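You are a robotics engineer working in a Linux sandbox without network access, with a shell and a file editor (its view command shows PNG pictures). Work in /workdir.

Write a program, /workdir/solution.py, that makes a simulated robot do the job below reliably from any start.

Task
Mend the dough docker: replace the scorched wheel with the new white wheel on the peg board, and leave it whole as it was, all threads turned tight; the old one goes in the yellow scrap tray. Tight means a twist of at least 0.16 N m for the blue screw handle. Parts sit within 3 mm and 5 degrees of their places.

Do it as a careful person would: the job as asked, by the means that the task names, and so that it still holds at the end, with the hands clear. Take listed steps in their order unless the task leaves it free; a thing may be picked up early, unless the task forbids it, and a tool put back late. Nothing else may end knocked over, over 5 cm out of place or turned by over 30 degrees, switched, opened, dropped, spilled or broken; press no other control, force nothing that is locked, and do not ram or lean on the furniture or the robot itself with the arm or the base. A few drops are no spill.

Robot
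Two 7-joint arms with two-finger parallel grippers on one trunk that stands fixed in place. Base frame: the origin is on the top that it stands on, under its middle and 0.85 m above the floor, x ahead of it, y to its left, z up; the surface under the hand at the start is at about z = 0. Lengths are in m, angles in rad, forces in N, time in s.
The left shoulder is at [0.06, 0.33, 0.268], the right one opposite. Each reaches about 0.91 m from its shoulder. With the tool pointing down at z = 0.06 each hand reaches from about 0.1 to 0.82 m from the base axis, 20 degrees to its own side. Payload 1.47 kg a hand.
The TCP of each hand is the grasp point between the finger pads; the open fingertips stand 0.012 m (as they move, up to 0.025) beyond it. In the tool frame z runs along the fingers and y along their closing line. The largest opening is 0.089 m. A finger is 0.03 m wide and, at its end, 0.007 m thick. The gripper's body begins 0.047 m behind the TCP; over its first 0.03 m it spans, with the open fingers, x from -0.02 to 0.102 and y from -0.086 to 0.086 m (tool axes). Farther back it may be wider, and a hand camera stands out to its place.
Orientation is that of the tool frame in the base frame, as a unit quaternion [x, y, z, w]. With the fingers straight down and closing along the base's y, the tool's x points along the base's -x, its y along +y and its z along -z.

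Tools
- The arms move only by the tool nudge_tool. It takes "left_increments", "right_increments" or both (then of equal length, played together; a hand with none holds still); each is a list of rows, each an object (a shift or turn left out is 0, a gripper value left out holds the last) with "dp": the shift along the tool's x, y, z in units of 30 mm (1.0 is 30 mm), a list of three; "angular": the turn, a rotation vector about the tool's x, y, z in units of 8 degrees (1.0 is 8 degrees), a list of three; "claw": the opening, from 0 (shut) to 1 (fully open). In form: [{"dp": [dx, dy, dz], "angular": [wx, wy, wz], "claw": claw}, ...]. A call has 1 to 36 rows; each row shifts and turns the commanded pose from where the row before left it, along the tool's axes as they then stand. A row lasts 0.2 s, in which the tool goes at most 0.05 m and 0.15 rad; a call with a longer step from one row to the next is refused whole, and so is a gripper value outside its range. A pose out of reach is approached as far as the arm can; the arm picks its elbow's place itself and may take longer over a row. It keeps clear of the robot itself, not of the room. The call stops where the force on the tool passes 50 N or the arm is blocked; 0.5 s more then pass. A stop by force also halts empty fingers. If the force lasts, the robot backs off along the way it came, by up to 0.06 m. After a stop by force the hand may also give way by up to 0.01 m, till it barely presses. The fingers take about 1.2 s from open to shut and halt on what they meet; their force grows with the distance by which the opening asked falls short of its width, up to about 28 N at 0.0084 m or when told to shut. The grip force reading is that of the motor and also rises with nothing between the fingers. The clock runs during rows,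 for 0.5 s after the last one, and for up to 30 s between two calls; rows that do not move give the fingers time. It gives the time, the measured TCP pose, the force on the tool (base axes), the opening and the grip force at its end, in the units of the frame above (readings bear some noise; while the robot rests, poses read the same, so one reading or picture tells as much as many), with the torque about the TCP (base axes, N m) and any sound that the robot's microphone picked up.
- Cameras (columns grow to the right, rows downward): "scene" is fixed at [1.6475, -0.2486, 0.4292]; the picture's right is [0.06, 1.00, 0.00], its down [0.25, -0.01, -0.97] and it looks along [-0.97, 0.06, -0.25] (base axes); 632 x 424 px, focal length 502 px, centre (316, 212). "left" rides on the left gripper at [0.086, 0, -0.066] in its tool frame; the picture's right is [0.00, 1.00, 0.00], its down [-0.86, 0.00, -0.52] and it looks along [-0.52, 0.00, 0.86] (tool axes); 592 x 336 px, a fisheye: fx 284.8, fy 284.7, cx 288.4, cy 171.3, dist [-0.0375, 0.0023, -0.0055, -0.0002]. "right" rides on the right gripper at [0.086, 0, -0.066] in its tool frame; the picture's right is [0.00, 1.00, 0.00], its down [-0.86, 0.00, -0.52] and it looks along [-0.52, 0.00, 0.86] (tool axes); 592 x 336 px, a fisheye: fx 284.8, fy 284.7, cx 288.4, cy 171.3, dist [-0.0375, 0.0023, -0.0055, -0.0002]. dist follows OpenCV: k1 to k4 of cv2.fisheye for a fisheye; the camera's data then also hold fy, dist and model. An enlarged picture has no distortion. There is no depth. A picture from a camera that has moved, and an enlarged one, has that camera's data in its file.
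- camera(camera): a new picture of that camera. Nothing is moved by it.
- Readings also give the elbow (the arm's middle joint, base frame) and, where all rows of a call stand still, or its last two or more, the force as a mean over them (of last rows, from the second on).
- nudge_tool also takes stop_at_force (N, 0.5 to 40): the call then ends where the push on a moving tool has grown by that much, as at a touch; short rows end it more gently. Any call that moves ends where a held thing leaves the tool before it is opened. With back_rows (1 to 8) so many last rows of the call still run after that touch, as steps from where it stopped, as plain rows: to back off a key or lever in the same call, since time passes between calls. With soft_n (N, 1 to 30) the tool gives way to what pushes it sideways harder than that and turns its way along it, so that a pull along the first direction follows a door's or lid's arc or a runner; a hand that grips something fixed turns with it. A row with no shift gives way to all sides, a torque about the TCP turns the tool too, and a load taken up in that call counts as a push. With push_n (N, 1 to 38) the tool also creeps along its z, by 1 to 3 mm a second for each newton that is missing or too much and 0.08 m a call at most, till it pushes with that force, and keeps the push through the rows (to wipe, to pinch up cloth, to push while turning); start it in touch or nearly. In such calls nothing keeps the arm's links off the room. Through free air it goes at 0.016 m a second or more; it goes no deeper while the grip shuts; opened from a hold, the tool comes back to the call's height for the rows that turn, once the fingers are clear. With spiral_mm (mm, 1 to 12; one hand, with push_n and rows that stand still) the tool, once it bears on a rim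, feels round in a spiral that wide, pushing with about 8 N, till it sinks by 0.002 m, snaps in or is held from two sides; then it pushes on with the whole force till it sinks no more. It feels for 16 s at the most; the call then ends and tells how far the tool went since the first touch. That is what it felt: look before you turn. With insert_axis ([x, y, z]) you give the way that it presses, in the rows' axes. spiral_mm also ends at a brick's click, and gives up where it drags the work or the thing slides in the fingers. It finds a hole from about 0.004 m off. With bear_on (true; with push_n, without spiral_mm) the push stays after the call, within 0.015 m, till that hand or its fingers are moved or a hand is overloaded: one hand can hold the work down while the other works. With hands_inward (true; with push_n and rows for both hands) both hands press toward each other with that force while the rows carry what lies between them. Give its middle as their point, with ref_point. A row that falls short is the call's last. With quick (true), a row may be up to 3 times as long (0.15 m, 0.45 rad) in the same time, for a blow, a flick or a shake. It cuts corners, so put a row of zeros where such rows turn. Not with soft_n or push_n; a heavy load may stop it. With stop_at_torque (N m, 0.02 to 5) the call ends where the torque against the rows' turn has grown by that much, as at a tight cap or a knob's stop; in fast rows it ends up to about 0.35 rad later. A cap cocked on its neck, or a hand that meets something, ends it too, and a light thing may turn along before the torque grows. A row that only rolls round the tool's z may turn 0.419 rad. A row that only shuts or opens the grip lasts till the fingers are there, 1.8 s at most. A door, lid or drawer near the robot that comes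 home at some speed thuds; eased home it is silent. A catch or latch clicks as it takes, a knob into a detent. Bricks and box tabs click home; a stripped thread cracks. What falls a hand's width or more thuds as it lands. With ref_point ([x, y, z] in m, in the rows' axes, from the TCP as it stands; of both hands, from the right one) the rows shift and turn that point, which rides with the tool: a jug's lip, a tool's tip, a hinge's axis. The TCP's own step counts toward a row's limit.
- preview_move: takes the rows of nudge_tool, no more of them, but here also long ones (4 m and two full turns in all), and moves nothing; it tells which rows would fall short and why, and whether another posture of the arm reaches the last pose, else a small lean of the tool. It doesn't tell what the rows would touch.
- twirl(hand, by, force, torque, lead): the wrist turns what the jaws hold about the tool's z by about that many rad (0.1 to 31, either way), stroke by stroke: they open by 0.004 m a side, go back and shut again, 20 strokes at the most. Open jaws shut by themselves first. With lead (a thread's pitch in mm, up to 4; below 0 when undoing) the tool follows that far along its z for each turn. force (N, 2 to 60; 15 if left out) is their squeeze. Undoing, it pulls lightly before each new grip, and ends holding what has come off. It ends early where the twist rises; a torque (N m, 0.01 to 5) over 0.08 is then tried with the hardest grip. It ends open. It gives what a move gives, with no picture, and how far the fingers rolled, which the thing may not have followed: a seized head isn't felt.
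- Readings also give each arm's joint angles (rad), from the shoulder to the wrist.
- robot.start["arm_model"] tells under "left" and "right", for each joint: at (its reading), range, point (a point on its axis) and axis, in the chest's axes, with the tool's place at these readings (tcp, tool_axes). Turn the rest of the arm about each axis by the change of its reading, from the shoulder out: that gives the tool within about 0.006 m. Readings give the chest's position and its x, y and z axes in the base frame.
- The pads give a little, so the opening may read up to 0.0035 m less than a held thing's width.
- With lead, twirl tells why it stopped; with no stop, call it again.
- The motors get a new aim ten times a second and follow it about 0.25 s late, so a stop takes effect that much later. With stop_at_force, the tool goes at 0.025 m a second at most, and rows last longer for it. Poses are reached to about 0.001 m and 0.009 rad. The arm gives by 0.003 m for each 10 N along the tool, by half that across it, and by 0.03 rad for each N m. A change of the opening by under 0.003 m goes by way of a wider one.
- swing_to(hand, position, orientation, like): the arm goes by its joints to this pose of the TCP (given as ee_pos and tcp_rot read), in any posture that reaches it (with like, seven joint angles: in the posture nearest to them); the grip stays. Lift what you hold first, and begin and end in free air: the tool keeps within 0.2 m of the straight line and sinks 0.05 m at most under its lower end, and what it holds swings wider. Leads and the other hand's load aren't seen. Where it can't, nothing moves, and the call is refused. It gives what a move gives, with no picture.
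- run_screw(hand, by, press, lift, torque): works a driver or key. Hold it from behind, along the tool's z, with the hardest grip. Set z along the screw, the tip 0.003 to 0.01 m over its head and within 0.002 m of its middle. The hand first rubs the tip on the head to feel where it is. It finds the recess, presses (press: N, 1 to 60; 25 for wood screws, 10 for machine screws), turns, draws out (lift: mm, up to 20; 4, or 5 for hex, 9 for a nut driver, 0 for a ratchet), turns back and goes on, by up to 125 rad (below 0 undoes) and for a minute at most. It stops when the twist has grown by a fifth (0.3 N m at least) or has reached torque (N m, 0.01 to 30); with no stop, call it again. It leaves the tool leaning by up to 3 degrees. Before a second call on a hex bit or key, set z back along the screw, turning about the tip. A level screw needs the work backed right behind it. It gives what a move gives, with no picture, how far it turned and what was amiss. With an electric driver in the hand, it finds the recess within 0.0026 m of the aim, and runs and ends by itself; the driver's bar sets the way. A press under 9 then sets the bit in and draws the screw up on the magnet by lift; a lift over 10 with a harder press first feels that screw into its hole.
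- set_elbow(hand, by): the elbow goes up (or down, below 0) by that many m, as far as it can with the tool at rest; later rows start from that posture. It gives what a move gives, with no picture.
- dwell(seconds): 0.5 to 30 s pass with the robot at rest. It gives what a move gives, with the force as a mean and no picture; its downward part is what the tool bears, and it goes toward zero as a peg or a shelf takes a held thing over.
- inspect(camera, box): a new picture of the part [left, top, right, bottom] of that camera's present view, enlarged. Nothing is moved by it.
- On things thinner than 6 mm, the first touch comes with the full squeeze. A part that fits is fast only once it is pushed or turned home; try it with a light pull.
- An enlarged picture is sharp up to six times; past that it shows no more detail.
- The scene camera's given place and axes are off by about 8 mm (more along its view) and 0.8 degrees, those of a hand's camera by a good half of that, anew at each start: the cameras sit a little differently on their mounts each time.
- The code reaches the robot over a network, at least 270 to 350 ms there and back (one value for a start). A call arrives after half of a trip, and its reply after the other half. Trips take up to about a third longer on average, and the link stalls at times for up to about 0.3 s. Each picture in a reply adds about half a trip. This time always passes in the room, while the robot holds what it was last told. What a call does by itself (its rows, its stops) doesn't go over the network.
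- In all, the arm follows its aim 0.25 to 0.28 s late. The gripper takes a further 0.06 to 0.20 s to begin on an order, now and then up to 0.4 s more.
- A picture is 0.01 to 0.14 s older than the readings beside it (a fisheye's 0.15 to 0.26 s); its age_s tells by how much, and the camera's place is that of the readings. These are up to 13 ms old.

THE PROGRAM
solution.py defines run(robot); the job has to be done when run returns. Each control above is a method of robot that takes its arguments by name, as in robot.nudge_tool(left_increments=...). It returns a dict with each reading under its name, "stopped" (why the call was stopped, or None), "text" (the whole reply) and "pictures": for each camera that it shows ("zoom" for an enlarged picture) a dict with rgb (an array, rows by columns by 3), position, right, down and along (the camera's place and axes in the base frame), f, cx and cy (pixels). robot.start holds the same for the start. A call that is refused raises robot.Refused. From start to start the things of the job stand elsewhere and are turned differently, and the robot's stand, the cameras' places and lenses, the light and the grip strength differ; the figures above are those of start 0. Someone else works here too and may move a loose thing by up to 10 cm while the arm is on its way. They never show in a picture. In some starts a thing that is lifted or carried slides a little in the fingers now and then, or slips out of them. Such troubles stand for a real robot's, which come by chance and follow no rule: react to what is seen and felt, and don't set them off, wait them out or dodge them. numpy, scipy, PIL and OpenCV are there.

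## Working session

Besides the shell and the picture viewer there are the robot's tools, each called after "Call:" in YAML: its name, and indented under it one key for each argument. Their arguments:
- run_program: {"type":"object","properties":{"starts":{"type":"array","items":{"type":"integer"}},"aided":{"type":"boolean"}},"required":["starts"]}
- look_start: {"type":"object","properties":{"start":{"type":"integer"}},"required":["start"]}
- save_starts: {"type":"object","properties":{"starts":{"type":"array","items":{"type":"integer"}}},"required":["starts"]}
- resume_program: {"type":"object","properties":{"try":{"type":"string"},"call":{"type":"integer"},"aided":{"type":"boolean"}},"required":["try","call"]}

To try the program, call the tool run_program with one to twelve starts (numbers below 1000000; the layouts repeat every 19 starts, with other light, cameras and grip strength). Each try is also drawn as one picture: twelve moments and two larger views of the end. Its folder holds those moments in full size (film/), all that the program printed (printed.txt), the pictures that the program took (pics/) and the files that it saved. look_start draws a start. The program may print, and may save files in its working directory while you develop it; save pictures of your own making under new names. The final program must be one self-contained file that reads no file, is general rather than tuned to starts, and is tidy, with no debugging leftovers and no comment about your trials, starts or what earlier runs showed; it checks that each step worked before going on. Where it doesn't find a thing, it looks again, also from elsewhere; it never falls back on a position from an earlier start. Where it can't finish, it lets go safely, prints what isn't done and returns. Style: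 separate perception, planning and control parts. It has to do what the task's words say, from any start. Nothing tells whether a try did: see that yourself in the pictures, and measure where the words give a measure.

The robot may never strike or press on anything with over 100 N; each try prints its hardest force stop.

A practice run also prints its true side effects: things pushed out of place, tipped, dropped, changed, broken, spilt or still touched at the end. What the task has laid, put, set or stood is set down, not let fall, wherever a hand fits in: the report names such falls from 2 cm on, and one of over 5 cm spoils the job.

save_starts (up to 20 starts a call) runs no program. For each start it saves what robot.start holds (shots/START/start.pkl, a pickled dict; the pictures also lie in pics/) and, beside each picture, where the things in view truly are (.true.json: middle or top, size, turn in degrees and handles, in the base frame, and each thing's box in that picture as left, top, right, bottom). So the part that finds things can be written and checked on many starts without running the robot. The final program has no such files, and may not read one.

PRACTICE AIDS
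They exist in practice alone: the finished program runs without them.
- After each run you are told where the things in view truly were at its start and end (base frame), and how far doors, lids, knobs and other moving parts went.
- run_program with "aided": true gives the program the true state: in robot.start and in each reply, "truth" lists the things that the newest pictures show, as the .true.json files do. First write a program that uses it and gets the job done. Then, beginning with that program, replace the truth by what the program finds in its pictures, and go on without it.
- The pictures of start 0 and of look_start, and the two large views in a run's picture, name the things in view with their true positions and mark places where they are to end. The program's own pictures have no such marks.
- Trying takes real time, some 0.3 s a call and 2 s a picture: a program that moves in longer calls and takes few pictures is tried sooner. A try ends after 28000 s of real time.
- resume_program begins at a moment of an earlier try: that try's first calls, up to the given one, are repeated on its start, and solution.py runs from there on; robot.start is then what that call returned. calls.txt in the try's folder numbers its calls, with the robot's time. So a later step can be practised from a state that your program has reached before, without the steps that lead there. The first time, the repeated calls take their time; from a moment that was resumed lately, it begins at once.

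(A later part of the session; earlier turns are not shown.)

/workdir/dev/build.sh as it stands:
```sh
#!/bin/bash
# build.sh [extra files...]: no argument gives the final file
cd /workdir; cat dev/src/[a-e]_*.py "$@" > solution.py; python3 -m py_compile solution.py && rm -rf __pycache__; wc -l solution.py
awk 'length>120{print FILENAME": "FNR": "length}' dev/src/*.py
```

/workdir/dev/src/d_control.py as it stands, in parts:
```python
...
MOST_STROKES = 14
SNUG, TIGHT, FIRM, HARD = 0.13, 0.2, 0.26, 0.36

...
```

```bash
cd /workdir; dev/build.sh dev/wrap.py; rm -rf tmp/src_015; cp -r dev/src tmp/src_015
```

```text
1938 solution.py
```

Call:
run_program:
  starts: [46,49,50,51,52,53,54,55,56,57,58,59]

```text
start 46: the program ran to its end; ended at 679 s after 294 calls; force stops 0; side effects: none; picture: runs/016_start46/film.png
truly, at the start (base frame, m): white wheel middle [0.608, 0.057, 0.105], turned 135.0 degrees; red spacer middle [0.608, 0.057, 0.118], turned 135.0 degrees; white wheel middle [0.608, 0.057, 0.131], turned 135.0 degrees; red spacer middle [0.608, 0.057, 0.144], turned 135.0 degrees; white wheel middle [0.608, 0.057, 0.157], turned 135.0 degrees; red spacer middle [0.608, 0.057, 0.169], turned 135.0 degrees; white wheel middle [0.432, 0.032, 0.027], turned 134.0 degrees; red spacer middle [0.608, 0.057, 0.195], turned 135.0 degrees; white wheel middle [0.608, 0.057, 0.208], turned 135.0 degrees; steel collar middle [0.608, 0.057, 0.221], turned 135.0 degrees; blue screw handle middle [0.608, 0.057, 0.267], turned 135.0 degrees; scorched wheel middle [0.608, 0.057, 0.182], turned 135.0 degrees; docker scrap top [0.742, -0.092, 0.004], turned 135.0 degrees
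truly, at the end (base frame, m): white wheel middle [0.608, 0.057, 0.105], turned 132.0 degrees; red spacer middle [0.608, 0.057, 0.118], turned 132.0 degrees; white wheel middle [0.608, 0.057, 0.131], turned 132.0 degrees; red spacer middle [0.608, 0.057, 0.144], turned 132.0 degrees; white wheel middle [0.608, 0.057, 0.157], turned 132.0 degrees; red spacer middle [0.608, 0.057, 0.169], turned 132.0 degrees; white wheel middle [0.608, 0.057, 0.182], turned 132.0 degrees; red spacer middle [0.609, 0.057, 0.195], turned -179.0 degrees; white wheel middle [0.608, 0.056, 0.208], turned 132.0 degrees; steel collar middle [0.608, 0.056, 0.221], turned 70.0 degrees; blue screw handle middle [0.608, 0.057, 0.267], turned 12.0 degrees; scorched wheel middle [0.743, -0.092, 0.011], turned 134.0 degrees; docker scrap top [0.743, -0.092, 0.004], turned 135.0 degrees; syrup jug middle [0.163, -0.445, 0.05], turned -25.0 degrees
The docker is mended.
294 calls, 2026 s

start 49: the program ran to its end; ended at 718 s after 324 calls; force stops 0; side effects: none; picture: runs/016_start49/film.png
truly, at the start (base frame, m): white wheel middle [0.431, -0.05, 0.105], turned 135.0 degrees; white wheel middle [0.431, -0.05, 0.131], turned 135.0 degrees; white wheel middle [0.431, -0.05, 0.157], turned 135.0 degrees; white wheel middle [0.295, 0.005, 0.027], turned 107.0 degrees; red spacer middle [0.431, -0.05, 0.195], turned 135.0 degrees; white wheel middle [0.431, -0.05, 0.208], turned 135.0 degrees; steel collar middle [0.431, -0.05, 0.221], turned 135.0 degrees; blue screw handle middle [0.431, -0.05, 0.267], turned 135.0 degrees; scorched wheel middle [0.431, -0.05, 0.182], turned 135.0 degrees; docker scrap top [0.566, -0.198, 0.004], turned 135.0 degrees; docker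 spindle middle [0.431, -0.05, 0.128], turned 135.0 degrees
truly, at the end (base frame, m): white wheel middle [0.431, -0.049, 0.105], turned 132.0 degrees; white wheel middle [0.431, -0.049, 0.131], turned 132.0 degrees; red spacer middle [0.431, -0.049, 0.144], turned 132.0 degrees; white wheel middle [0.431, -0.049, 0.157], turned 132.0 degrees; red spacer middle [0.431, -0.049, 0.169], turned 132.0 degrees; white wheel middle [0.432, -0.05, 0.182], turned 103.0 degrees; red spacer middle [0.432, -0.05, 0.195], turned 113.0 degrees; white wheel middle [0.432, -0.05, 0.208], turned 103.0 degrees; steel collar middle [0.432, -0.05, 0.221], turned 133.0 degrees; blue screw handle middle [0.431, -0.05, 0.267], turned 70.0 degrees; scorched wheel middle [0.564, -0.196, 0.011], turned 119.0 degrees; docker scrap top [0.566, -0.198, 0.004], turned 135.0 degrees; pastry brush middle [0.233, -0.262, 0.005], turned 147.0 degrees
The docker is mended.
324 calls, 2154 s

start 50: the program ran to its end; ended at 709 s after 315 calls; force stops 0; side effects: none; picture: runs/016_start50/film.png
truly, at the start (base frame, m): white wheel middle [0.608, 0.057, 0.105], turned 135.0 degrees; red spacer middle [0.608, 0.057, 0.118], turned 135.0 degrees; white wheel middle [0.608, 0.057, 0.131], turned 135.0 degrees; white wheel middle [0.608, 0.057, 0.157], turned 135.0 degrees; red spacer middle [0.608, 0.057, 0.169], turned 135.0 degrees; white wheel middle [0.437, 0.087, 0.027], turned 138.0 degrees; red spacer middle [0.608, 0.057, 0.195], turned 135.0 degrees; white wheel middle [0.608, 0.057, 0.208], turned 135.0 degrees; steel collar middle [0.608, 0.057, 0.221], turned 135.0 degrees; blue screw handle middle [0.608, 0.057, 0.267], turned 135.0 degrees;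 scorched wheel middle [0.608, 0.057, 0.182], turned 135.0 degrees; docker scrap top [0.742, -0.092, 0.004], turned 135.0 degrees
truly, at the end (base frame, m): white wheel middle [0.608, 0.056, 0.105], turned 132.0 degrees; red spacer middle [0.608, 0.056, 0.118], turned 132.0 degrees; white wheel middle [0.608, 0.056, 0.131], turned 132.0 degrees; red spacer middle [0.608, 0.056, 0.144], turned 132.0 degrees; white wheel middle [0.608, 0.056, 0.157], turned 132.0 degrees; red spacer middle [0.608, 0.056, 0.169], turned 132.0 degrees; white wheel middle [0.608, 0.057, 0.182], turned 133.0 degrees; red spacer middle [0.608, 0.057, 0.195], turned 133.0 degrees; white wheel middle [0.608, 0.057, 0.208], turned 133.0 degrees; steel collar middle [0.608, 0.057, 0.221], turned 148.0 degrees; blue screw handle middle [0.608, 0.057, 0.267], turned 17.0 degrees; scorched wheel middle [0.742, -0.093, 0.011], turned 119.0 degrees; docker scrap top [0.743, -0.092, 0.004], turned 135.0 degrees; syrup jug middle [0.163, -0.445, 0.05], turned -25.0 degrees
The docker is mended.
315 calls, 2140 s

start 51: the program ran to its end; ended at 697 s after 299 calls; force stops 0; side effects: none; picture: runs/016_start51/film.png
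truly, at the start (base frame, m): white wheel middle [0.537, -0.014, 0.105], turned 135.0 degrees; red spacer middle [0.537, -0.014, 0.118], turned 135.0 degrees; white wheel middle [0.537, -0.014, 0.131], turned 135.0 degrees; red spacer middle [0.537, -0.014, 0.144], turned 135.0 degrees; white wheel middle [0.537, -0.014, 0.157], turned 135.0 degrees; red spacer middle [0.537, -0.014, 0.169], turned 135.0 degrees; white wheel middle [0.366, 0.027, 0.027], turned 152.0 degrees; red spacer middle [0.537, -0.014, 0.195], turned 135.0 degrees; white wheel middle [0.537, -0.014, 0.208], turned 135.0 degrees; steel collar middle [0.537, -0.014, 0.221], turned 135.0 degrees; blue screw handle middle [0.537, -0.014, 0.267], turned 135.0 degrees; scorched wheel middle [0.537, -0.014, 0.182], turned 135.0 degrees; docker scrap top [0.672, -0.163, 0.004], turned 135.0 degrees; docker spindle middle [0.537, -0.014, 0.128], turned 135.0 degrees; peg board middle [0.366, 0.027, 0.015], turned 152.0 degrees
truly, at the end (base frame, m): white wheel middle [0.537, -0.014, 0.105], turned 132.0 degrees; red spacer middle [0.537, -0.014, 0.118], turned 132.0 degrees; white wheel middle [0.537, -0.014, 0.131], turned 132.0 degrees; red spacer middle [0.537, -0.014, 0.144], turned 132.0 degrees; white wheel middle [0.537, -0.014, 0.157], turned 132.0 degrees; red spacer middle [0.537, -0.014, 0.169], turned 132.0 degrees; white wheel middle [0.538, -0.015, 0.182], turned 162.0 degrees; red spacer middle [0.538, -0.014, 0.195], turned 157.0 degrees; white wheel middle [0.538, -0.015, 0.208], turned 133.0 degrees; steel collar middle [0.537, -0.014, 0.221], turned 117.0 degrees; blue screw handle middle [0.537, -0.014, 0.267], turned 16.0 degrees; scorched wheel middle [0.671, -0.162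, 0.011], turned 118.0 degrees; docker scrap top [0.672, -0.163, 0.004], turned 135.0 degrees
Trying again: the collar is not where it was.
The docker is mended.
299 calls, 2197 s

start 52: the program ran to its end; ended at 668 s after 293 calls; force stops 0; side effects: none; picture: runs/016_start52/film.png
truly, at the start (base frame, m): white wheel middle [0.608, 0.057, 0.105], turned 135.0 degrees; red spacer middle [0.608, 0.057, 0.118], turned 135.0 degrees; white wheel middle [0.608, 0.057, 0.131], turned 135.0 degrees; red spacer middle [0.608, 0.057, 0.144], turned 135.0 degrees; white wheel middle [0.608, 0.057, 0.157], turned 135.0 degrees; red spacer middle [0.608, 0.057, 0.169], turned 135.0 degrees; white wheel middle [0.401, 0.076, 0.027], turned 96.0 degrees; red spacer middle [0.608, 0.057, 0.195], turned 135.0 degrees; white wheel middle [0.608, 0.057, 0.208], turned 135.0 degrees; steel collar middle [0.608, 0.057, 0.221], turned 135.0 degrees; blue screw handle middle [0.608, 0.057, 0.267], turned 135.0 degrees; scorched wheel middle [0.608, 0.057, 0.182], turned 135.0 degrees; docker scrap top [0.742, -0.092, 0.004], turned 135.0 degrees
truly, at the end (base frame, m): white wheel middle [0.608, 0.056, 0.105], turned 132.0 degrees; red spacer middle [0.608, 0.056, 0.118], turned 132.0 degrees; white wheel middle [0.608, 0.056, 0.131], turned 132.0 degrees; red spacer middle [0.608, 0.056, 0.144], turned 132.0 degrees; white wheel middle [0.608, 0.056, 0.157], turned 132.0 degrees; red spacer middle [0.608, 0.056, 0.169], turned 131.0 degrees; white wheel middle [0.608, 0.056, 0.182], turned 101.0 degrees; red spacer middle [0.607, 0.057, 0.195], turned 131.0 degrees; white wheel middle [0.607, 0.056, 0.208], turned 132.0 degrees; steel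 collar middle [0.607, 0.056, 0.221], turned 132.0 degrees; blue screw handle middle [0.608, 0.057, 0.267], turned 10.0 degrees; scorched wheel middle [0.742, -0.093, 0.011], turned 120.0 degrees; docker scrap top [0.743, -0.092, 0.004], turned 135.0 degrees; syrup jug middle [0.163, -0.445, 0.05], turned -25.0 degrees
The docker is mended.
293 calls, 2147 s

start 53: the program ran to its end; ended at 723 s after 317 calls; force stops 0; side effects: none; picture: runs/016_start53/film.png
truly, at the start (base frame, m): white wheel middle [0.396, -0.014, 0.105], turned 135.0 degrees; white wheel middle [0.396, -0.014, 0.131], turned 135.0 degrees; white wheel middle [0.396, -0.014, 0.157], turned 135.0 degrees; white wheel middle [0.167, 0.083, 0.027], turned 119.0 degrees; white wheel middle [0.396, -0.014, 0.208], turned 135.0 degrees; steel collar middle [0.396, -0.014, 0.221], turned 135.0 degrees; blue screw handle middle [0.396, -0.014, 0.267], turned 135.0 degrees; scorched wheel middle [0.396, -0.014, 0.182], turned 135.0 degrees; docker scrap top [0.53, -0.163, 0.004], turned 135.0 degrees; docker spindle middle [0.396, -0.014, 0.128], turned 135.0 degrees
truly, at the end (base frame, m): white wheel middle [0.396, -0.014, 0.105], turned 132.0 degrees; red spacer middle [0.396, -0.014, 0.118], turned 132.0 degrees; white wheel middle [0.396, -0.014, 0.131], turned 132.0 degrees; red spacer middle [0.396, -0.014, 0.144], turned 132.0 degrees; white wheel middle [0.396, -0.014, 0.157], turned 132.0 degrees; red spacer middle [0.396, -0.014, 0.169], turned 132.0 degrees; white wheel middle [0.395, -0.014, 0.182], turned 135.0 degrees; red spacer middle [0.395, -0.014, 0.195], turned 153.0 degrees; white wheel middle [0.395, -0.014, 0.208], turned 134.0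 degrees; steel collar middle [0.395, -0.014, 0.221], turned -90.0 degrees; blue screw handle middle [0.396, -0.014, 0.267], turned -46.0 degrees; scorched wheel middle [0.528, -0.16, 0.011], turned 116.0 degrees; docker scrap top [0.53, -0.163, 0.004], turned 135.0 degrees; tapered steel bowl middle [0.396, -0.481, 0.031], turned 135.0 degrees; pastry brush middle [0.198, -0.226, 0.005], turned 147.0 degrees
Trying again: the collar slipped out of the left hand.
The docker is mended.
317 calls, 2266 s

start 54: the program ran to its end; ended at 709 s after 307 calls; force stops 0; side effects: none; picture: runs/016_start54/film.png
truly, at the start (base frame, m): white wheel middle [0.502, -0.05, 0.105], turned 135.0 degrees; red spacer middle [0.502, -0.05, 0.118], turned 135.0 degrees; white wheel middle [0.502, -0.05, 0.131], turned 135.0 degrees; red spacer middle [0.502, -0.05, 0.144], turned 135.0 degrees; white wheel middle [0.502, -0.05, 0.157], turned 135.0 degrees; red spacer middle [0.502, -0.05, 0.169], turned 135.0 degrees; white wheel middle [0.335, 0.11, 0.027], turned 152.0 degrees; red spacer middle [0.502, -0.05, 0.195], turned 135.0 degrees; white wheel middle [0.502, -0.05, 0.208], turned 135.0 degrees; steel collar middle [0.502, -0.05, 0.221], turned 135.0 degrees; blue screw handle middle [0.502, -0.05, 0.267], turned 135.0 degrees; scorched wheel middle [0.502, -0.05, 0.182], turned 135.0 degrees; docker scrap top [0.636, -0.198, 0.004], turned 135.0 degrees; docker spindle middle [0.502, -0.05, 0.128], turned 135.0 degrees; peg board middle [0.335, 0.11, 0.015], turned 152.0 degrees
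truly, at the end (base frame, m): white wheel middle [0.502, -0.05, 0.105], turned 132.0 degrees; red spacer middle [0.502, -0.05, 0.118], turned 132.0 degrees; white wheel middle [0.502, -0.05, 0.131], turned 132.0 degrees; red spacer middle [0.502, -0.05, 0.144], turned 132.0 degrees; white wheel middle [0.502, -0.05, 0.157], turned 132.0 degrees; red spacer middle [0.502, -0.05, 0.169], turned 132.0 degrees; white wheel middle [0.502, -0.05, 0.182], turned 133.0 degrees; red spacer middle [0.501, -0.049, 0.195], turned 132.0 degrees; white wheel middle [0.502, -0.05, 0.208], turned 133.0 degrees; steel collar middle [0.502, -0.049, 0.221], turned 147.0 degrees; blue screw handle middle [0.502, -0.05, 0.267], turned -103.0 degrees; scorched wheel middle [0.632, -0.201, 0.011], turned 121.0 degrees; docker scrap top [0.635, -0.199, 0.004], turned 135.0 degrees; pastry brush middle [0.304, -0.262, 0.005], turned 147.0 degrees
The docker is mended.
307 calls, 2242 s

start 55: the program ran to its end; ended at 695 s after 309 calls; force stops 0; side effects: none; picture: runs/016_start55/film.png
truly, at the start (base frame, m): white wheel middle [0.608, 0.057, 0.105], turned 135.0 degrees; white wheel middle [0.608, 0.057, 0.131], turned 135.0 degrees; white wheel middle [0.608, 0.057, 0.157], turned 135.0 degrees; white wheel middle [0.447, 0.042, 0.027], turned 150.0 degrees; white wheel middle [0.608, 0.057, 0.208], turned 135.0 degrees; steel collar middle [0.608, 0.057, 0.221], turned 135.0 degrees; blue screw handle middle [0.608, 0.057, 0.267], turned 135.0 degrees; scorched wheel middle [0.608, 0.057, 0.182], turned 135.0 degrees; docker scrap top [0.742, -0.092, 0.004], turned 135.0 degrees
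truly, at the end (base frame, m): white wheel middle [0.608, 0.057, 0.105], turned 132.0 degrees; red spacer middle [0.608, 0.057, 0.118], turned 132.0 degrees; white wheel middle [0.608, 0.057, 0.131], turned 132.0 degrees; red spacer middle [0.608, 0.057, 0.144], turned 132.0 degrees; white wheel middle [0.608, 0.057, 0.157], turned 132.0 degrees; white wheel middle [0.608, 0.057, 0.182], turned 162.0 degrees; red spacer middle [0.608, 0.057, 0.195], turned 130.0 degrees; white wheel middle [0.609, 0.057, 0.208], turned 43.0 degrees; steel collar middle [0.609, 0.057, 0.221], turned 147.0 degrees; blue screw handle middle [0.608, 0.057, 0.267], turned 12.0 degrees; scorched wheel middle [0.741, -0.092, 0.011], turned 119.0 degrees; docker scrap top [0.743, -0.092, 0.004], turned 135.0 degrees; syrup jug middle [0.163, -0.445, 0.05], turned -25.0 degrees
The docker is mended.
309 calls, 2174 s

start 56: the program ran to its end; ended at 800 s after 355 calls; force stops 0; side effects: none; picture: runs/016_start56/film.png
truly, at the start (base frame, m): white wheel middle [0.467, -0.014, 0.105], turned 135.0 degrees; white wheel middle [0.467, -0.014, 0.131], turned 135.0 degrees; white wheel middle [0.467, -0.014, 0.157], turned 135.0 degrees; white wheel middle [0.336, 0.107, 0.027], turned 105.0 degrees; white wheel middle [0.467, -0.014, 0.208], turned 135.0 degrees; steel collar middle [0.467, -0.014, 0.221], turned 135.0 degrees; blue screw handle middle [0.467, -0.014, 0.267], turned 135.0 degrees; scorched wheel middle [0.467, -0.014, 0.182], turned 135.0 degrees; docker scrap top [0.601, -0.163, 0.004], turned 135.0 degrees; docker spindle middle [0.467, -0.014, 0.128], turned 135.0 degrees; pastry brush middle [0.269, -0.226, 0.005], turned 147.0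 degrees
truly, at the end (base frame, m): white wheel middle [0.467, -0.014, 0.105], turned 132.0 degrees; red spacer middle [0.467, -0.014, 0.118], turned 132.0 degrees; white wheel middle [0.467, -0.014, 0.131], turned 132.0 degrees; red spacer middle [0.467, -0.014, 0.144], turned 132.0 degrees; white wheel middle [0.467, -0.014, 0.157], turned 132.0 degrees; red spacer middle [0.467, -0.014, 0.169], turned 132.0 degrees; white wheel middle [0.467, -0.014, 0.182], turned 102.0 degrees; red spacer middle [0.467, -0.014, 0.195], turned 127.0 degrees; white wheel middle [0.467, -0.014, 0.208], turned 133.0 degrees; steel collar middle [0.467, -0.013, 0.221], turned 102.0 degrees; blue screw handle middle [0.467, -0.014, 0.267], turned -106.0 degrees; scorched wheel middle [0.598, -0.165, 0.011], turned 120.0 degrees; docker scrap top [0.6, -0.164, 0.004], turned 135.0 degrees; pastry brush middle [0.269, -0.226, 0.005], turned 147.0 degrees
Trying again: the collar slipped out of the left hand.
Trying again: the handle has met something on its way down.
The docker is mended.
355 calls, 2393 s

start 57: the program ran to its end; ended at 716 s after 315 calls; force stops 0; side effects: none; picture: runs/016_start57/film.png
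truly, at the start (base frame, m): white wheel middle [0.537, -0.014, 0.105], turned 135.0 degrees; red spacer middle [0.537, -0.014, 0.118], turned 135.0 degrees; white wheel middle [0.537, -0.014, 0.131], turned 135.0 degrees; red spacer middle [0.537, -0.014, 0.144], turned 135.0 degrees; white wheel middle [0.537, -0.014, 0.157], turned 135.0 degrees; white wheel middle [0.403, 0.084, 0.027], turned 137.0 degrees; red spacer middle [0.537, -0.014, 0.195], turned 135.0 degrees; white wheel middle [0.537, -0.014, 0.208], turned 135.0 degrees; steel collar middle [0.537, -0.014, 0.221], turned 135.0 degrees; blue screw handle middle [0.537, -0.014, 0.267], turned 135.0 degrees; scorched wheel middle [0.537, -0.014, 0.182], turned 135.0 degrees; docker scrap top [0.672, -0.163, 0.004], turned 135.0 degrees; docker spindle middle [0.537, -0.014, 0.128], turned 135.0 degrees; pastry brush middle [0.339, -0.226, 0.005], turned 147.0 degrees
truly, at the end (base frame, m): white wheel middle [0.537, -0.014, 0.105], turned 132.0 degrees; red spacer middle [0.537, -0.014, 0.118], turned 132.0 degrees; white wheel middle [0.537, -0.014, 0.131], turned 132.0 degrees; red spacer middle [0.537, -0.014, 0.144], turned 132.0 degrees; white wheel middle [0.537, -0.014, 0.157], turned 132.0 degrees; red spacer middle [0.537, -0.014, 0.169], turned 132.0 degrees; white wheel middle [0.537, -0.013, 0.182], turned 132.0 degrees; red spacer middle [0.537, -0.014, 0.195], turned 129.0 degrees; white wheel middle [0.537, -0.014, 0.208], turned 133.0 degrees; steel collar middle [0.537, -0.015, 0.221], turned 133.0 degrees; blue screw handle middle [0.537, -0.014, 0.267], turned 16.0 degrees; scorched wheel middle [0.669, -0.165, 0.011], turned 119.0 degrees; docker scrap top [0.671, -0.163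, 0.004], turned 135.0 degrees
The docker is mended.
315 calls, 2130 s

start 58: the program ran to its end; ended at 792 s after 347 calls; force stops 0; side effects: none; picture: runs/016_start58/film.png
truly, at the start (base frame, m): white wheel middle [0.537, -0.014, 0.105], turned 135.0 degrees; white wheel middle [0.537, -0.014, 0.131], turned 135.0 degrees; red spacer middle [0.537, -0.014, 0.144], turned 135.0 degrees; white wheel middle [0.537, -0.014, 0.157], turned 135.0 degrees; red spacer middle [0.537, -0.014, 0.169], turned 135.0 degrees; white wheel middle [0.473, 0.081, 0.027], turned 124.0 degrees; red spacer middle [0.537, -0.014, 0.195], turned 135.0 degrees; white wheel middle [0.537, -0.014, 0.208], turned 135.0 degrees; steel collar middle [0.537, -0.014, 0.221], turned 135.0 degrees; blue screw handle middle [0.537, -0.014, 0.267], turned 135.0 degrees; scorched wheel middle [0.537, -0.014, 0.182], turned 135.0 degrees; docker scrap top [0.672, -0.163, 0.004], turned 135.0 degrees; docker spindle middle [0.537, -0.014, 0.128], turned 135.0 degrees; pastry brush middle [0.339, -0.226, 0.005], turned 147.0 degrees
truly, at the end (base frame, m): white wheel middle [0.537, -0.014, 0.105], turned 132.0 degrees; red spacer middle [0.537, -0.014, 0.118], turned 132.0 degrees; white wheel middle [0.537, -0.014, 0.131], turned 132.0 degrees; red spacer middle [0.537, -0.014, 0.144], turned 132.0 degrees; white wheel middle [0.537, -0.014, 0.157], turned 132.0 degrees; red spacer middle [0.537, -0.014, 0.169], turned 132.0 degrees; white wheel middle [0.537, -0.014, 0.182], turned 102.0 degrees; red spacer middle [0.538, -0.015, 0.195], turned 133.0 degrees; white wheel middle [0.538, -0.015, 0.208], turned 133.0 degrees; steel collar middle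 [0.537, -0.015, 0.221], turned 117.0 degrees; blue screw handle middle [0.537, -0.014, 0.267], turned 15.0 degrees; scorched wheel middle [0.672, -0.162, 0.011], turned 120.0 degrees; docker scrap top [0.672, -0.163, 0.004], turned 135.0 degrees
Trying again: the spacer has met something on its way down.
The docker is mended.
347 calls, 2244 s

start 59: the program ran to its end; ended at 707 s after 316 calls; force stops 0; side effects: none; picture: runs/016_start59/film.png
truly, at the start (base frame, m): white wheel middle [0.608, 0.057, 0.105], turned 135.0 degrees; red spacer middle [0.608, 0.057, 0.118], turned 135.0 degrees; white wheel middle [0.608, 0.057, 0.131], turned 135.0 degrees; red spacer middle [0.608, 0.057, 0.144], turned 135.0 degrees; white wheel middle [0.608, 0.057, 0.157], turned 135.0 degrees; red spacer middle [0.608, 0.057, 0.169], turned 135.0 degrees; white wheel middle [0.44, 0.122, 0.027], turned 132.0 degrees; red spacer middle [0.608, 0.057, 0.195], turned 135.0 degrees; white wheel middle [0.608, 0.057, 0.208], turned 135.0 degrees; steel collar middle [0.608, 0.057, 0.221], turned 135.0 degrees; blue screw handle middle [0.608, 0.057, 0.267], turned 135.0 degrees; scorched wheel middle [0.608, 0.057, 0.182], turned 135.0 degrees; docker scrap top [0.742, -0.092, 0.004], turned 135.0 degrees
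truly, at the end (base frame, m): white wheel middle [0.608, 0.056, 0.105], turned 132.0 degrees; red spacer middle [0.608, 0.056, 0.118], turned 132.0 degrees; white wheel middle [0.608, 0.056, 0.131], turned 132.0 degrees; red spacer middle [0.608, 0.056, 0.144], turned 132.0 degrees; white wheel middle [0.608, 0.056, 0.157], turned 132.0 degrees; red spacer middle [0.608, 0.056, 0.169], turned 132.0 degrees; white wheel middle [0.608, 0.057, 0.182], turned 134.0 degrees; red spacer middle [0.608, 0.057, 0.195], turned 134.0 degrees; white wheel middle [0.608, 0.057, 0.208], turned 135.0 degrees; steel collar middle [0.608, 0.056, 0.221], turned 133.0 degrees; blue screw handle middle [0.608, 0.057, 0.267], turned 12.0 degrees; scorched wheel middle [0.74, -0.091, 0.011], turned 124.0 degrees; docker scrap top [0.742, -0.092, 0.004], turned 135.0 degrees; syrup jug middle [0.163, -0.445, 0.05], turned -25.0 degrees
The docker is mended.
316 calls, 2220 s
```

```bash
cd /workdir; cat dev/lg.sh; for s in 46 49 50 51 52 53 54 55 56 57 58 59; do echo -n "$s: "; grep 'tighten' runs/016_start$s/log.txt | grep -o 'tz [-0-9.]*' | tr -d 'tz' | tr '\n' ' '; echo; done; for s in 51 53 56 58; do echo "=== $s"; grep -n -B9 -A3 'Trying again' runs/016_start$s/log.txt | cut -c1-230; done
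```

```text
#!/bin/bash
# lg.sh RUN FROM TO : compact log between two call numbers
awk -v a=$2 -v b=$3 '/^\[[0-9]+\]/{n=substr($1,2)+0} n>=a&&n<=b' /workdir/runs/$1/log.txt | grep -v -E '^\[[0-9]+\] (inspect|camera)|see_upright [0-9.]+s $' | awk '/see_on_spindle/{h=$0;next} /see_again/{h=""} h!=""{print h;h=""} {print}' | sed -E -e 's/ q( -?[0-9]\.[0-9]){7}//; s/^\[([0-9]+)\] [0-9]+\/[0-9]+/\1/; s/ [0-9.]+s / /; s/ ttilt 0//; s/ tilt 0.0//; s/row [0-9]+ +the force on the tool chang/F/; s/0\.([0-9]{4})/.\1/g; s/ p-?0 / /; s/^ +/ /' | cut -c1-${4:-170}
46:  0.04  0.19  0.26  0.23  0.26  0.29  0.28 
49:  0.00  0.15  0.21  0.24  0.24  0.25  0.26  0.25  0.31  0.61 
50:  0.13  0.20  0.20  0.27  0.27 
51:  0.10  0.20  0.20  0.21  0.25  0.27  0.30 
52:  0.13  0.18  0.20  0.22  0.24  0.31  0.27 
53:  0.13  0.20  0.20  0.21  0.26  0.25  0.28  0.29 
54:  0.14  0.17  0.16  0.27  0.21  0.27 
55:  0.17  0.14  0.19  0.25  0.22  0.25  0.28  0.30 
56:  0.08  0.17  0.19  0.24  0.23  0.22  0.29  0.22  0.27 
57:  0.04  0.17  0.20  0.21  0.28  0.28 
58:  0.07  0.22  0.27  0.23  0.32 
59:  0.16  0.22  0.17  0.21  0.26  0.31  0.27 
=== 51
313-    see_again 0.3s collar q 0.84 p 0.2723 -0.0609 0.0063 tilt 0.0 yaw 0 
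314-[210] 1331/482 l settle.follow n3 p 0.2731 -0.0615 0.1022 y60 p0 w 0.0473 f -0.0 -0.0 -0.0 tz 0.00 q 0.8 0.1 0.3 2.3 -0.1 0.7 -1.0  
315-[211] 1334/486 l take.feel n16 p 0.2711 -0.0609 0.0274 y60 p-0 w 0.0473 f 0.2 0.4 -0.1 tz -0.01 q 0.8 0.3 0.2 2.3 -0.1 0.5 -0.9  
316-[212] 1336/487 l settle.follow n3 p 0.2720 -0.0608 0.0261 y60 p-0 w 0.0473 f 0.2 -0.1 -0.4 tz 0.03 q 0.8 0.3 0.2 2.3 -0.1 0.5 -0.9  
317-[213] 1337/489 l settle.follow n3 p 0.2728 -0.0609 0.0271 y60 p0 w 0.0473 f -0.3 0.0 0.1 tz 0.02 q 0.8 0.3 0.3 2.3 -0.1 0.5 -0.9  
318-[214] 1338/490 l settle.follow n3 p 0.2723 -0.0604 0.0267 y60 p-0 w 0.0473 f -0.0 -0.2 0.1 tz 0.00 q 0.8 0.3 0.3 2.3 -0.1 0.5 -0.9  
319-[215] inspect {'camera': 'left', 'box': [225, 178, 343, 296]}
320-    see_upright 0.1s 
321-    see_again 0.1s collar q 0.00 p 0.2723 -0.0609 0.0063 tilt 0.0 yaw 0 
322:Trying again: the collar is not where it was.
323-== recover collar
324-[216] 1343/493 l rise.follow n5 p 0.2722 -0.0603 0.1019 y60 p-0 w 0.0473 f 0.0 0.1 0.4 tz -0.03 q 0.8 0.1 0.3 2.3 -0.0 0.7 -1.0  
325-== search collar
=== 53
97-    see_again 0.4s collar q 0.79 p 0.3958 -0.0148 0.2213 tilt 0.0 yaw -0 
98-[74] 765/183 l settle.follow n3 p 0.3963 -0.0143 0.2952 y-120 p-0 w 0.0470 f -0.1 0.4 -0.1 tz -0.01 q 0.4 0.0 0.4 1.8 -0.0 1.3 1.8  
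99-[75] 769/186 l take.feel n11 p 0.3956 -0.0150 0.2426 y-120 p-0 w 0.0470 f -0.2 -0.5 0.1 tz 0.02 q 0.4 0.0 0.4 2.0 -0.0 1.1 1.9  
100-[76] 770/187 l settle.follow n3 p 0.3966 -0.0149 0.2418 y-120 p-0 w 0.0470 f 0.2 0.1 0.1 tz -0.02 q 0.4 0.0 0.4 2.0 -0.0 1.1 1.9  
101-[77] 772/189 l settle.follow n3 p 0.3955 -0.0149 0.2415 y-120 p-0 w 0.0470 f -0.1 -0.0 -0.1 tz 0.02 q 0.4 0.0 0.4 2.0 -0.0 1.1 1.9  
102-[78] 777/190 l take.grip n1 p 0.3956 -0.0150 0.2417 y-120 p-0 w 0.0333 f -0.0 0.1 0.5 tz 0.02 q 0.4 0.0 0.4 2.0 -0.0 1.1 1.9  
103-[79] 785/193 l take.feel n11 p 0.3956 -0.0137 0.2935 y-120 p-0 w 0.0333 f 0.2 -0.7 -0.9 tz 0.00 q 0.4 0.0 0.4 1.8 -0.0 1.3 1.8  
104-== park left left
105-[80] 793/198 l cross.follow n15 p 0.3206 -0.1360 0.1160 y-164 p0 w 0.0000 f -0.6 0.6 -1.2 tz 0.01 q 0.6 0.4 0.5 1.9 -0.2 0.9 1.5 STOP row 14 the held thing left the too ['heard: thud']
106:Trying again: the collar slipped out of the left hand.
107-== recover collar
108-[81] 796/200 l recover.open n1 p 0.3215 -0.1371 0.1178 y-164 p0 w 0.0465 f 0.1 0.1 0.2 tz 0.00 q 0.6 0.4 0.5 1.9 -0.2 0.9 1.5  
109-[82] 797/202 l rise.follow n5 p 0.3203 -0.1372 0.1919 y-164 p0 w 0.0465 f -0.4 -0.1 0.1 tz 0.02 q 0.6 0.3 0.5 1.8 -0.2 1.1 1.4  
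=== 56
97-    see_again 0.3s collar q 0.76 p 0.4664 -0.0135 0.2208 tilt 0.0 yaw 0 
98-[74] 779/186 l settle.follow n3 p 0.4667 -0.0129 0.2940 y-120 p-0 w 0.0474 f 0.1 0.3 0.0 tz 0.01 q 0.4 0.2 0.3 1.6 -0.1 1.3 1.8  
99-[75] 781/189 l take.feel n11 p 0.4680 -0.0150 0.2397 y-120 p0 w 0.0470 f 0.2 0.1 0.1 tz 0.01 q 0.4 0.2 0.3 1.8 -0.1 1.2 1.8  
100-[76] 783/191 l settle.follow n3 p 0.4657 -0.0138 0.2412 y-120 p-0 w 0.0470 f 0.3 0.0 -0.1 tz -0.01 q 0.4 0.2 0.3 1.8 -0.1 1.2 1.8  
101-[77] 785/192 l settle.follow n3 p 0.4665 -0.0136 0.2411 y-120 p-0 w 0.0474 f -0.2 -0.0 0.3 tz -0.03 q 0.4 0.2 0.3 1.8 -0.1 1.2 1.8  
102-[78] 791/194 l take.grip n1 p 0.4666 -0.0137 0.2413 y-120 p-0 w 0.0329 f 0.2 -0.2 0.3 tz -0.01 q 0.4 0.2 0.3 1.8 -0.1 1.2 1.8  
103-[79] 802/197 l take.feel n11 p 0.4669 -0.0139 0.2940 y-120 p-0 w 0.0329 f 0.9 -0.3 -0.7 tz -0.01 q 0.4 0.2 0.3 1.6 -0.1 1.3 1.8  
104-== park left left
105-[80] 813/203 l cross.follow n17 p 0.3900 -0.1301 0.1006 y-165 p-0 w 0.0000 f 0.1 -0.1 -0.4 tz 0.03 q 0.6 0.5 0.4 1.8 -0.2 0.9 1.4  ['heard: thud']
106:Trying again: the collar slipped out of the left hand.
107-== recover collar
108-[81] 815/204 l recover.open n1 p 0.3900 -0.1301 0.1006 y-165 p-0 w 0.0469 f -0.1 -0.2 0.0 tz -0.02 q 0.6 0.5 0.4 1.8 -0.2 0.9 1.4  
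109-[82] 817/206 l rise.follow n5 p 0.3894 -0.1297 0.1765 y-165 p-0 w 0.0469 f -0.0 0.1 0.3 tz 0.00 q 0.6 0.4 0.4 1.7 -0.2 1.1 1.3  
--
405-[274] 1579/623 l take.feel n15 p 0.2882 -0.0488 0.1368 y165 p-0 w 0.0257 f 0.3 -0.1 -1.0 tz 0.02 q 0.8 0.0 0.3 2.3 -0.0 0.8 0.8  
406-== put_on_spindle left
407-[275] 1588/628 l cross.follow n18 p 0.4661 -0.0148 0.3458 y-105 p-1 w 0.0257 f 0.6 -0.1 -0.5 tz -0.01 q 0.6 0.2 0.1 1.5 -0.0 1.5 2.0  
408-[276] inspect {'camera': 'left', 'box': [184, 126, 394, 336]}
409-    see_in_hand 0.2s handle q 0.76 p 0.0008 0.0013 0.0247 tilt 0.5 yaw 134  slid 1.3 1.3 -0.2
410-[277] 1595/630 l settle.follow n4 p 0.4647 -0.0133 0.3121 y-105 p-1 w 0.0257 f 0.3 -0.1 -1.0 tz 0.01 q 0.6 0.2 0.1 1.6 -0.0 1.4 2.0  
411-[278] 1598/632 l settle.follow n3 p 0.4645 -0.0138 0.3129 y-104 p-1 w 0.0257 f 0.0 0.3 -0.6 tz 0.00 q 0.6 0.2 0.1 1.6 -0.0 1.4 2.0  
412-[279] 1601/634 l lower.feel n3 p 0.4654 -0.0138 0.3046 y-105 p-1 w 0.0257 f 0.0 0.2 1.9 tz 0.02 q 0.6 0.2 0.1 1.6 -0.0 1.4 2.0  
413-[280] 1617/635 l lower.feel n11 p 0.4653 -0.0134 0.3046 y-105 p-1 w 0.0257 f -0.1 -0.3 0.1 tz 0.00 q 0.6 0.2 0.1 1.6 -0.0 1.4 2.0 STOP row 4  the force on the tool chang 
414:Trying again: the handle has met something on its way down.
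415-== recover handle
416-[281] 1627/637 l rise.follow n5 p 0.4655 -0.0147 0.3570 y-105 p-1 w 0.0257 f -0.3 -0.0 -0.1 tz 0.03 q 0.6 0.2 0.1 1.4 -0.0 1.5 2.0  
417-== park left left
=== 58
292-    see_again 0.2s spacer q 0.93 p 0.2812 0.0081 0.0064 tilt 0.0 yaw 0 
293-[206] 1232/481 l take.grip n1 p 0.2818 0.0088 0.0274 y45 p-0 w 0.0250 f -0.1 0.0 0.4 tz -0.04 q 0.7 0.2 0.2 2.5 -0.1 0.4 -1.3  
294-[207] 1237/485 l take.feel n15 p 0.2814 0.0087 0.1023 y45 p-0 w 0.0250 f 0.5 0.1 0.9 tz 0.01 q 0.7 -0.1 0.2 2.5 0.0 0.7 -1.4  
295-== put_on_spindle left
296-[208] 1243/489 l cross.follow n16 p 0.5363 -0.0152 0.2878 y60 p0 w 0.0250 f 0.1 0.0 -0.0 tz 0.00 q 0.6 0.4 0.0 1.3 -0.0 1.4 -1.5  
297-[209] inspect {'camera': 'left', 'box': [232, 171, 342, 281]}
298-    see_in_hand 0.3s spacer q 0.83 p 0.0004 -0.0009 0.0209 tilt 1.5 yaw 15  slid -0.6 -0.9 -0.1
299-[210] 1248/492 l settle.follow n3 p 0.5379 -0.0142 0.2782 y60 p-0 w 0.0250 f -0.1 -0.1 -0.5 tz -0.02 q 0.6 0.4 0.0 1.4 -0.0 1.4 -1.5  
300-[211] 1255/495 l lower.feel n15 p 0.5404 -0.0151 0.2549 y60 p0 w 0.0250 f -0.4 1.5 -0.4 tz 0.01 q 0.6 0.4 0.0 1.4 -0.0 1.3 -1.5 STOP row 9  the force on the tool chang 
301:Trying again: the spacer has met something on its way down.
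302-== recover spacer
303-[212] 1260/496 l rise.follow n5 p 0.5394 -0.0151 0.3082 y60 p0 w 0.0250 f -0.1 0.3 0.2 tz -0.01 q 0.6 0.4 0.0 1.3 -0.0 1.5 -1.5  
304-== park left left
```

View /workdir/runs/016_start56/film.png

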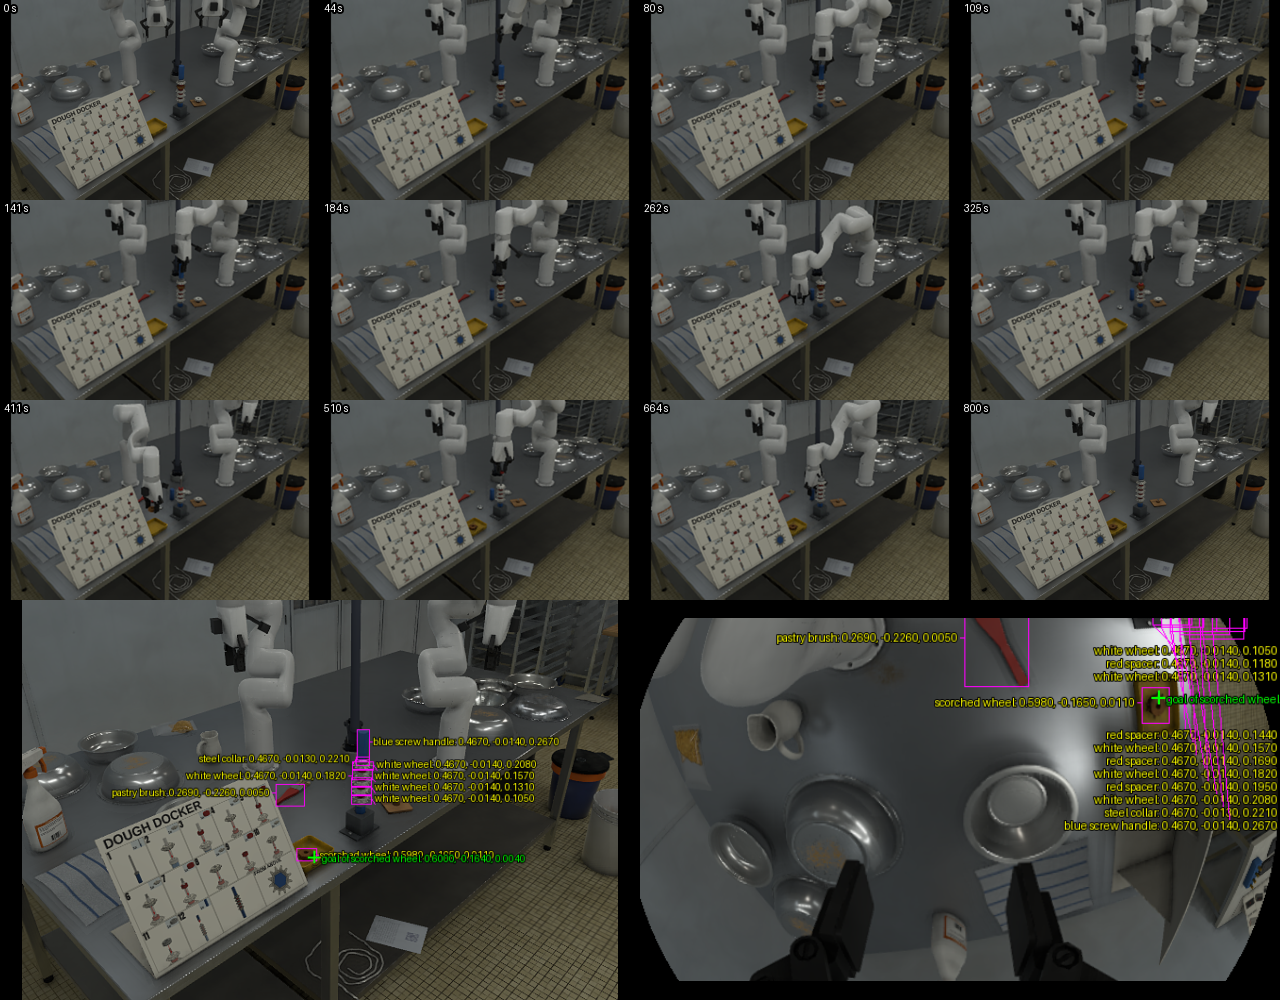

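```bash
cd /workdir; cat dev/inject.py; sed -i 's/SNUG, TIGHT, FIRM, HARD = 0.13, 0.2, 0.26, 0.36/SNUG, TIGHT, FIRM, HARD = 0.13, 0.2, 0.255, 0.29/' dev/src/d_control.py; grep -n 'SNUG, T' dev/src/d_control.py; dev/lg.sh 016_start56 275 281 220; dev/lg.sh 016_start58 208 212 220; grep -h 'lower.feel' runs/016_*/log.txt | grep -v STOP | awk '{print $5}' | sort | uniq -c
```

```text
# ---- development only: drops parts on purpose to practise the recovery ----
_jobs = []
_init = Job.__init__
def _keep(self, robot):
    _jobs.append(self); _init(self, robot)
Job.__init__ = _keep
_HAZARD, _MOST = 1 / 70, 5
_state = dict(n=0, rng=None)
def _nudge(s, **k):
    call = _Robot.__getattr__(s, 'nudge_tool')
    if _state['rng'] is None: _state['rng'] = np.random.default_rng(int(np.sum(s.start['pictures']['left']['rgb'])))
    a = 'left' if 'left_increments' in k else 'right'
    job = _jobs[0]; hand = [h for h in job.hands if h.name == a][0]; rows = k[a + '_increments']
    if hand.load and _state['n'] < _MOST:
        pose = hand.pose
        for i, row in enumerate(rows):
            dp = np.array(row.get('dp', [0, 0, 0])) * 0.03
            pose = pose @ Pose(dp, rotation(np.array(row.get('angular', [0, 0, 0])) * 8 * DEG))
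            at = (pose @ hand.load.pose).p; foot = at[2] - hand.load.part.shape.height / 2
            free = foot > STUD_TOP + 0.003 if level_distance(at, job.scene.docker) < 0.01 else foot > 0.02
            if free and np.linalg.norm(dp) > 0.003 and _state['rng'].random() < _HAZARD:
                _state['n'] += 1
                _log(f'DROP {hand.load.part.name} at {_r(at)} rel {_r(at - job.scene.docker * [1, 1, 0], 3)}')
                j = max(0, i - 1)
                rows = rows[:j] + [dict(rows[j], claw=min(1, (hand.opening + 0.012) / WIDEST))] + rows[j + 1:j + 3]
                call(**dict(k, **{a + '_increments': rows}))
                r = dict(call(**{a + '_increments': [{}] * 3})); r['stopped'] = 'the held thing left the tool'
                return r
    return call(**k)
_Robot.nudge_tool = _nudge
11:SNUG, TIGHT, FIRM, HARD = 0.13, 0.2, 0.255, 0.29
275 l cross.follow n18 p .4661 -.0148 .3458 y-105 p-1 w .0257 f 0.6 -0.1 -0.5 tz -0.01  
 see_in_hand handle q 0.76 p .0008 .0013 .0247 tilt 0.5 yaw 134  slid 1.3 1.3 -0.2
277 l settle.follow n4 p .4647 -.0133 .3121 y-105 p-1 w .0257 f 0.3 -0.1 -1.0 tz 0.01  
278 l settle.follow n3 p .4645 -.0138 .3129 y-104 p-1 w .0257 f 0.0 0.3 -0.6 tz 0.00  
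279 l lower.feel n3 p .4654 -.0138 .3046 y-105 p-1 w .0257 f 0.0 0.2 1.9 tz 0.02  
280 l lower.feel n11 p .4653 -.0134 .3046 y-105 p-1 w .0257 f -0.1 -0.3 0.1 tz 0.00 STOP F 
Trying again: the handle has met something on its way down.
== recover handle
281 l rise.follow n5 p .4655 -.0147 .3570 y-105 p-1 w .0257 f -0.3 -0.0 -0.1 tz 0.03  
== park left left
208 l cross.follow n16 p .5363 -.0152 .2878 y60 w .0250 f 0.1 0.0 -0.0 tz 0.00  
 see_in_hand spacer q 0.83 p .0004 -.0009 .0209 tilt 1.5 yaw 15  slid -0.6 -0.9 -0.1
210 l settle.follow n3 p .5379 -.0142 .2782 y60 w .0250 f -0.1 -0.1 -0.5 tz -0.02  
211 l lower.feel n15 p .5404 -.0151 .2549 y60 w .0250 f -0.4 1.5 -0.4 tz 0.01 STOP F 
Trying again: the spacer has met something on its way down.
== recover spacer
212 l rise.follow n5 p .5394 -.0151 .3082 y60 w .0250 f -0.1 0.3 0.2 tz -0.01  
== park left left
      8 n11
      4 n12
      6 n14
      6 n15
     12 n18
      7 n2
      6 n3
     49 n5
      1 n6
      1 n7
     23 n8
```

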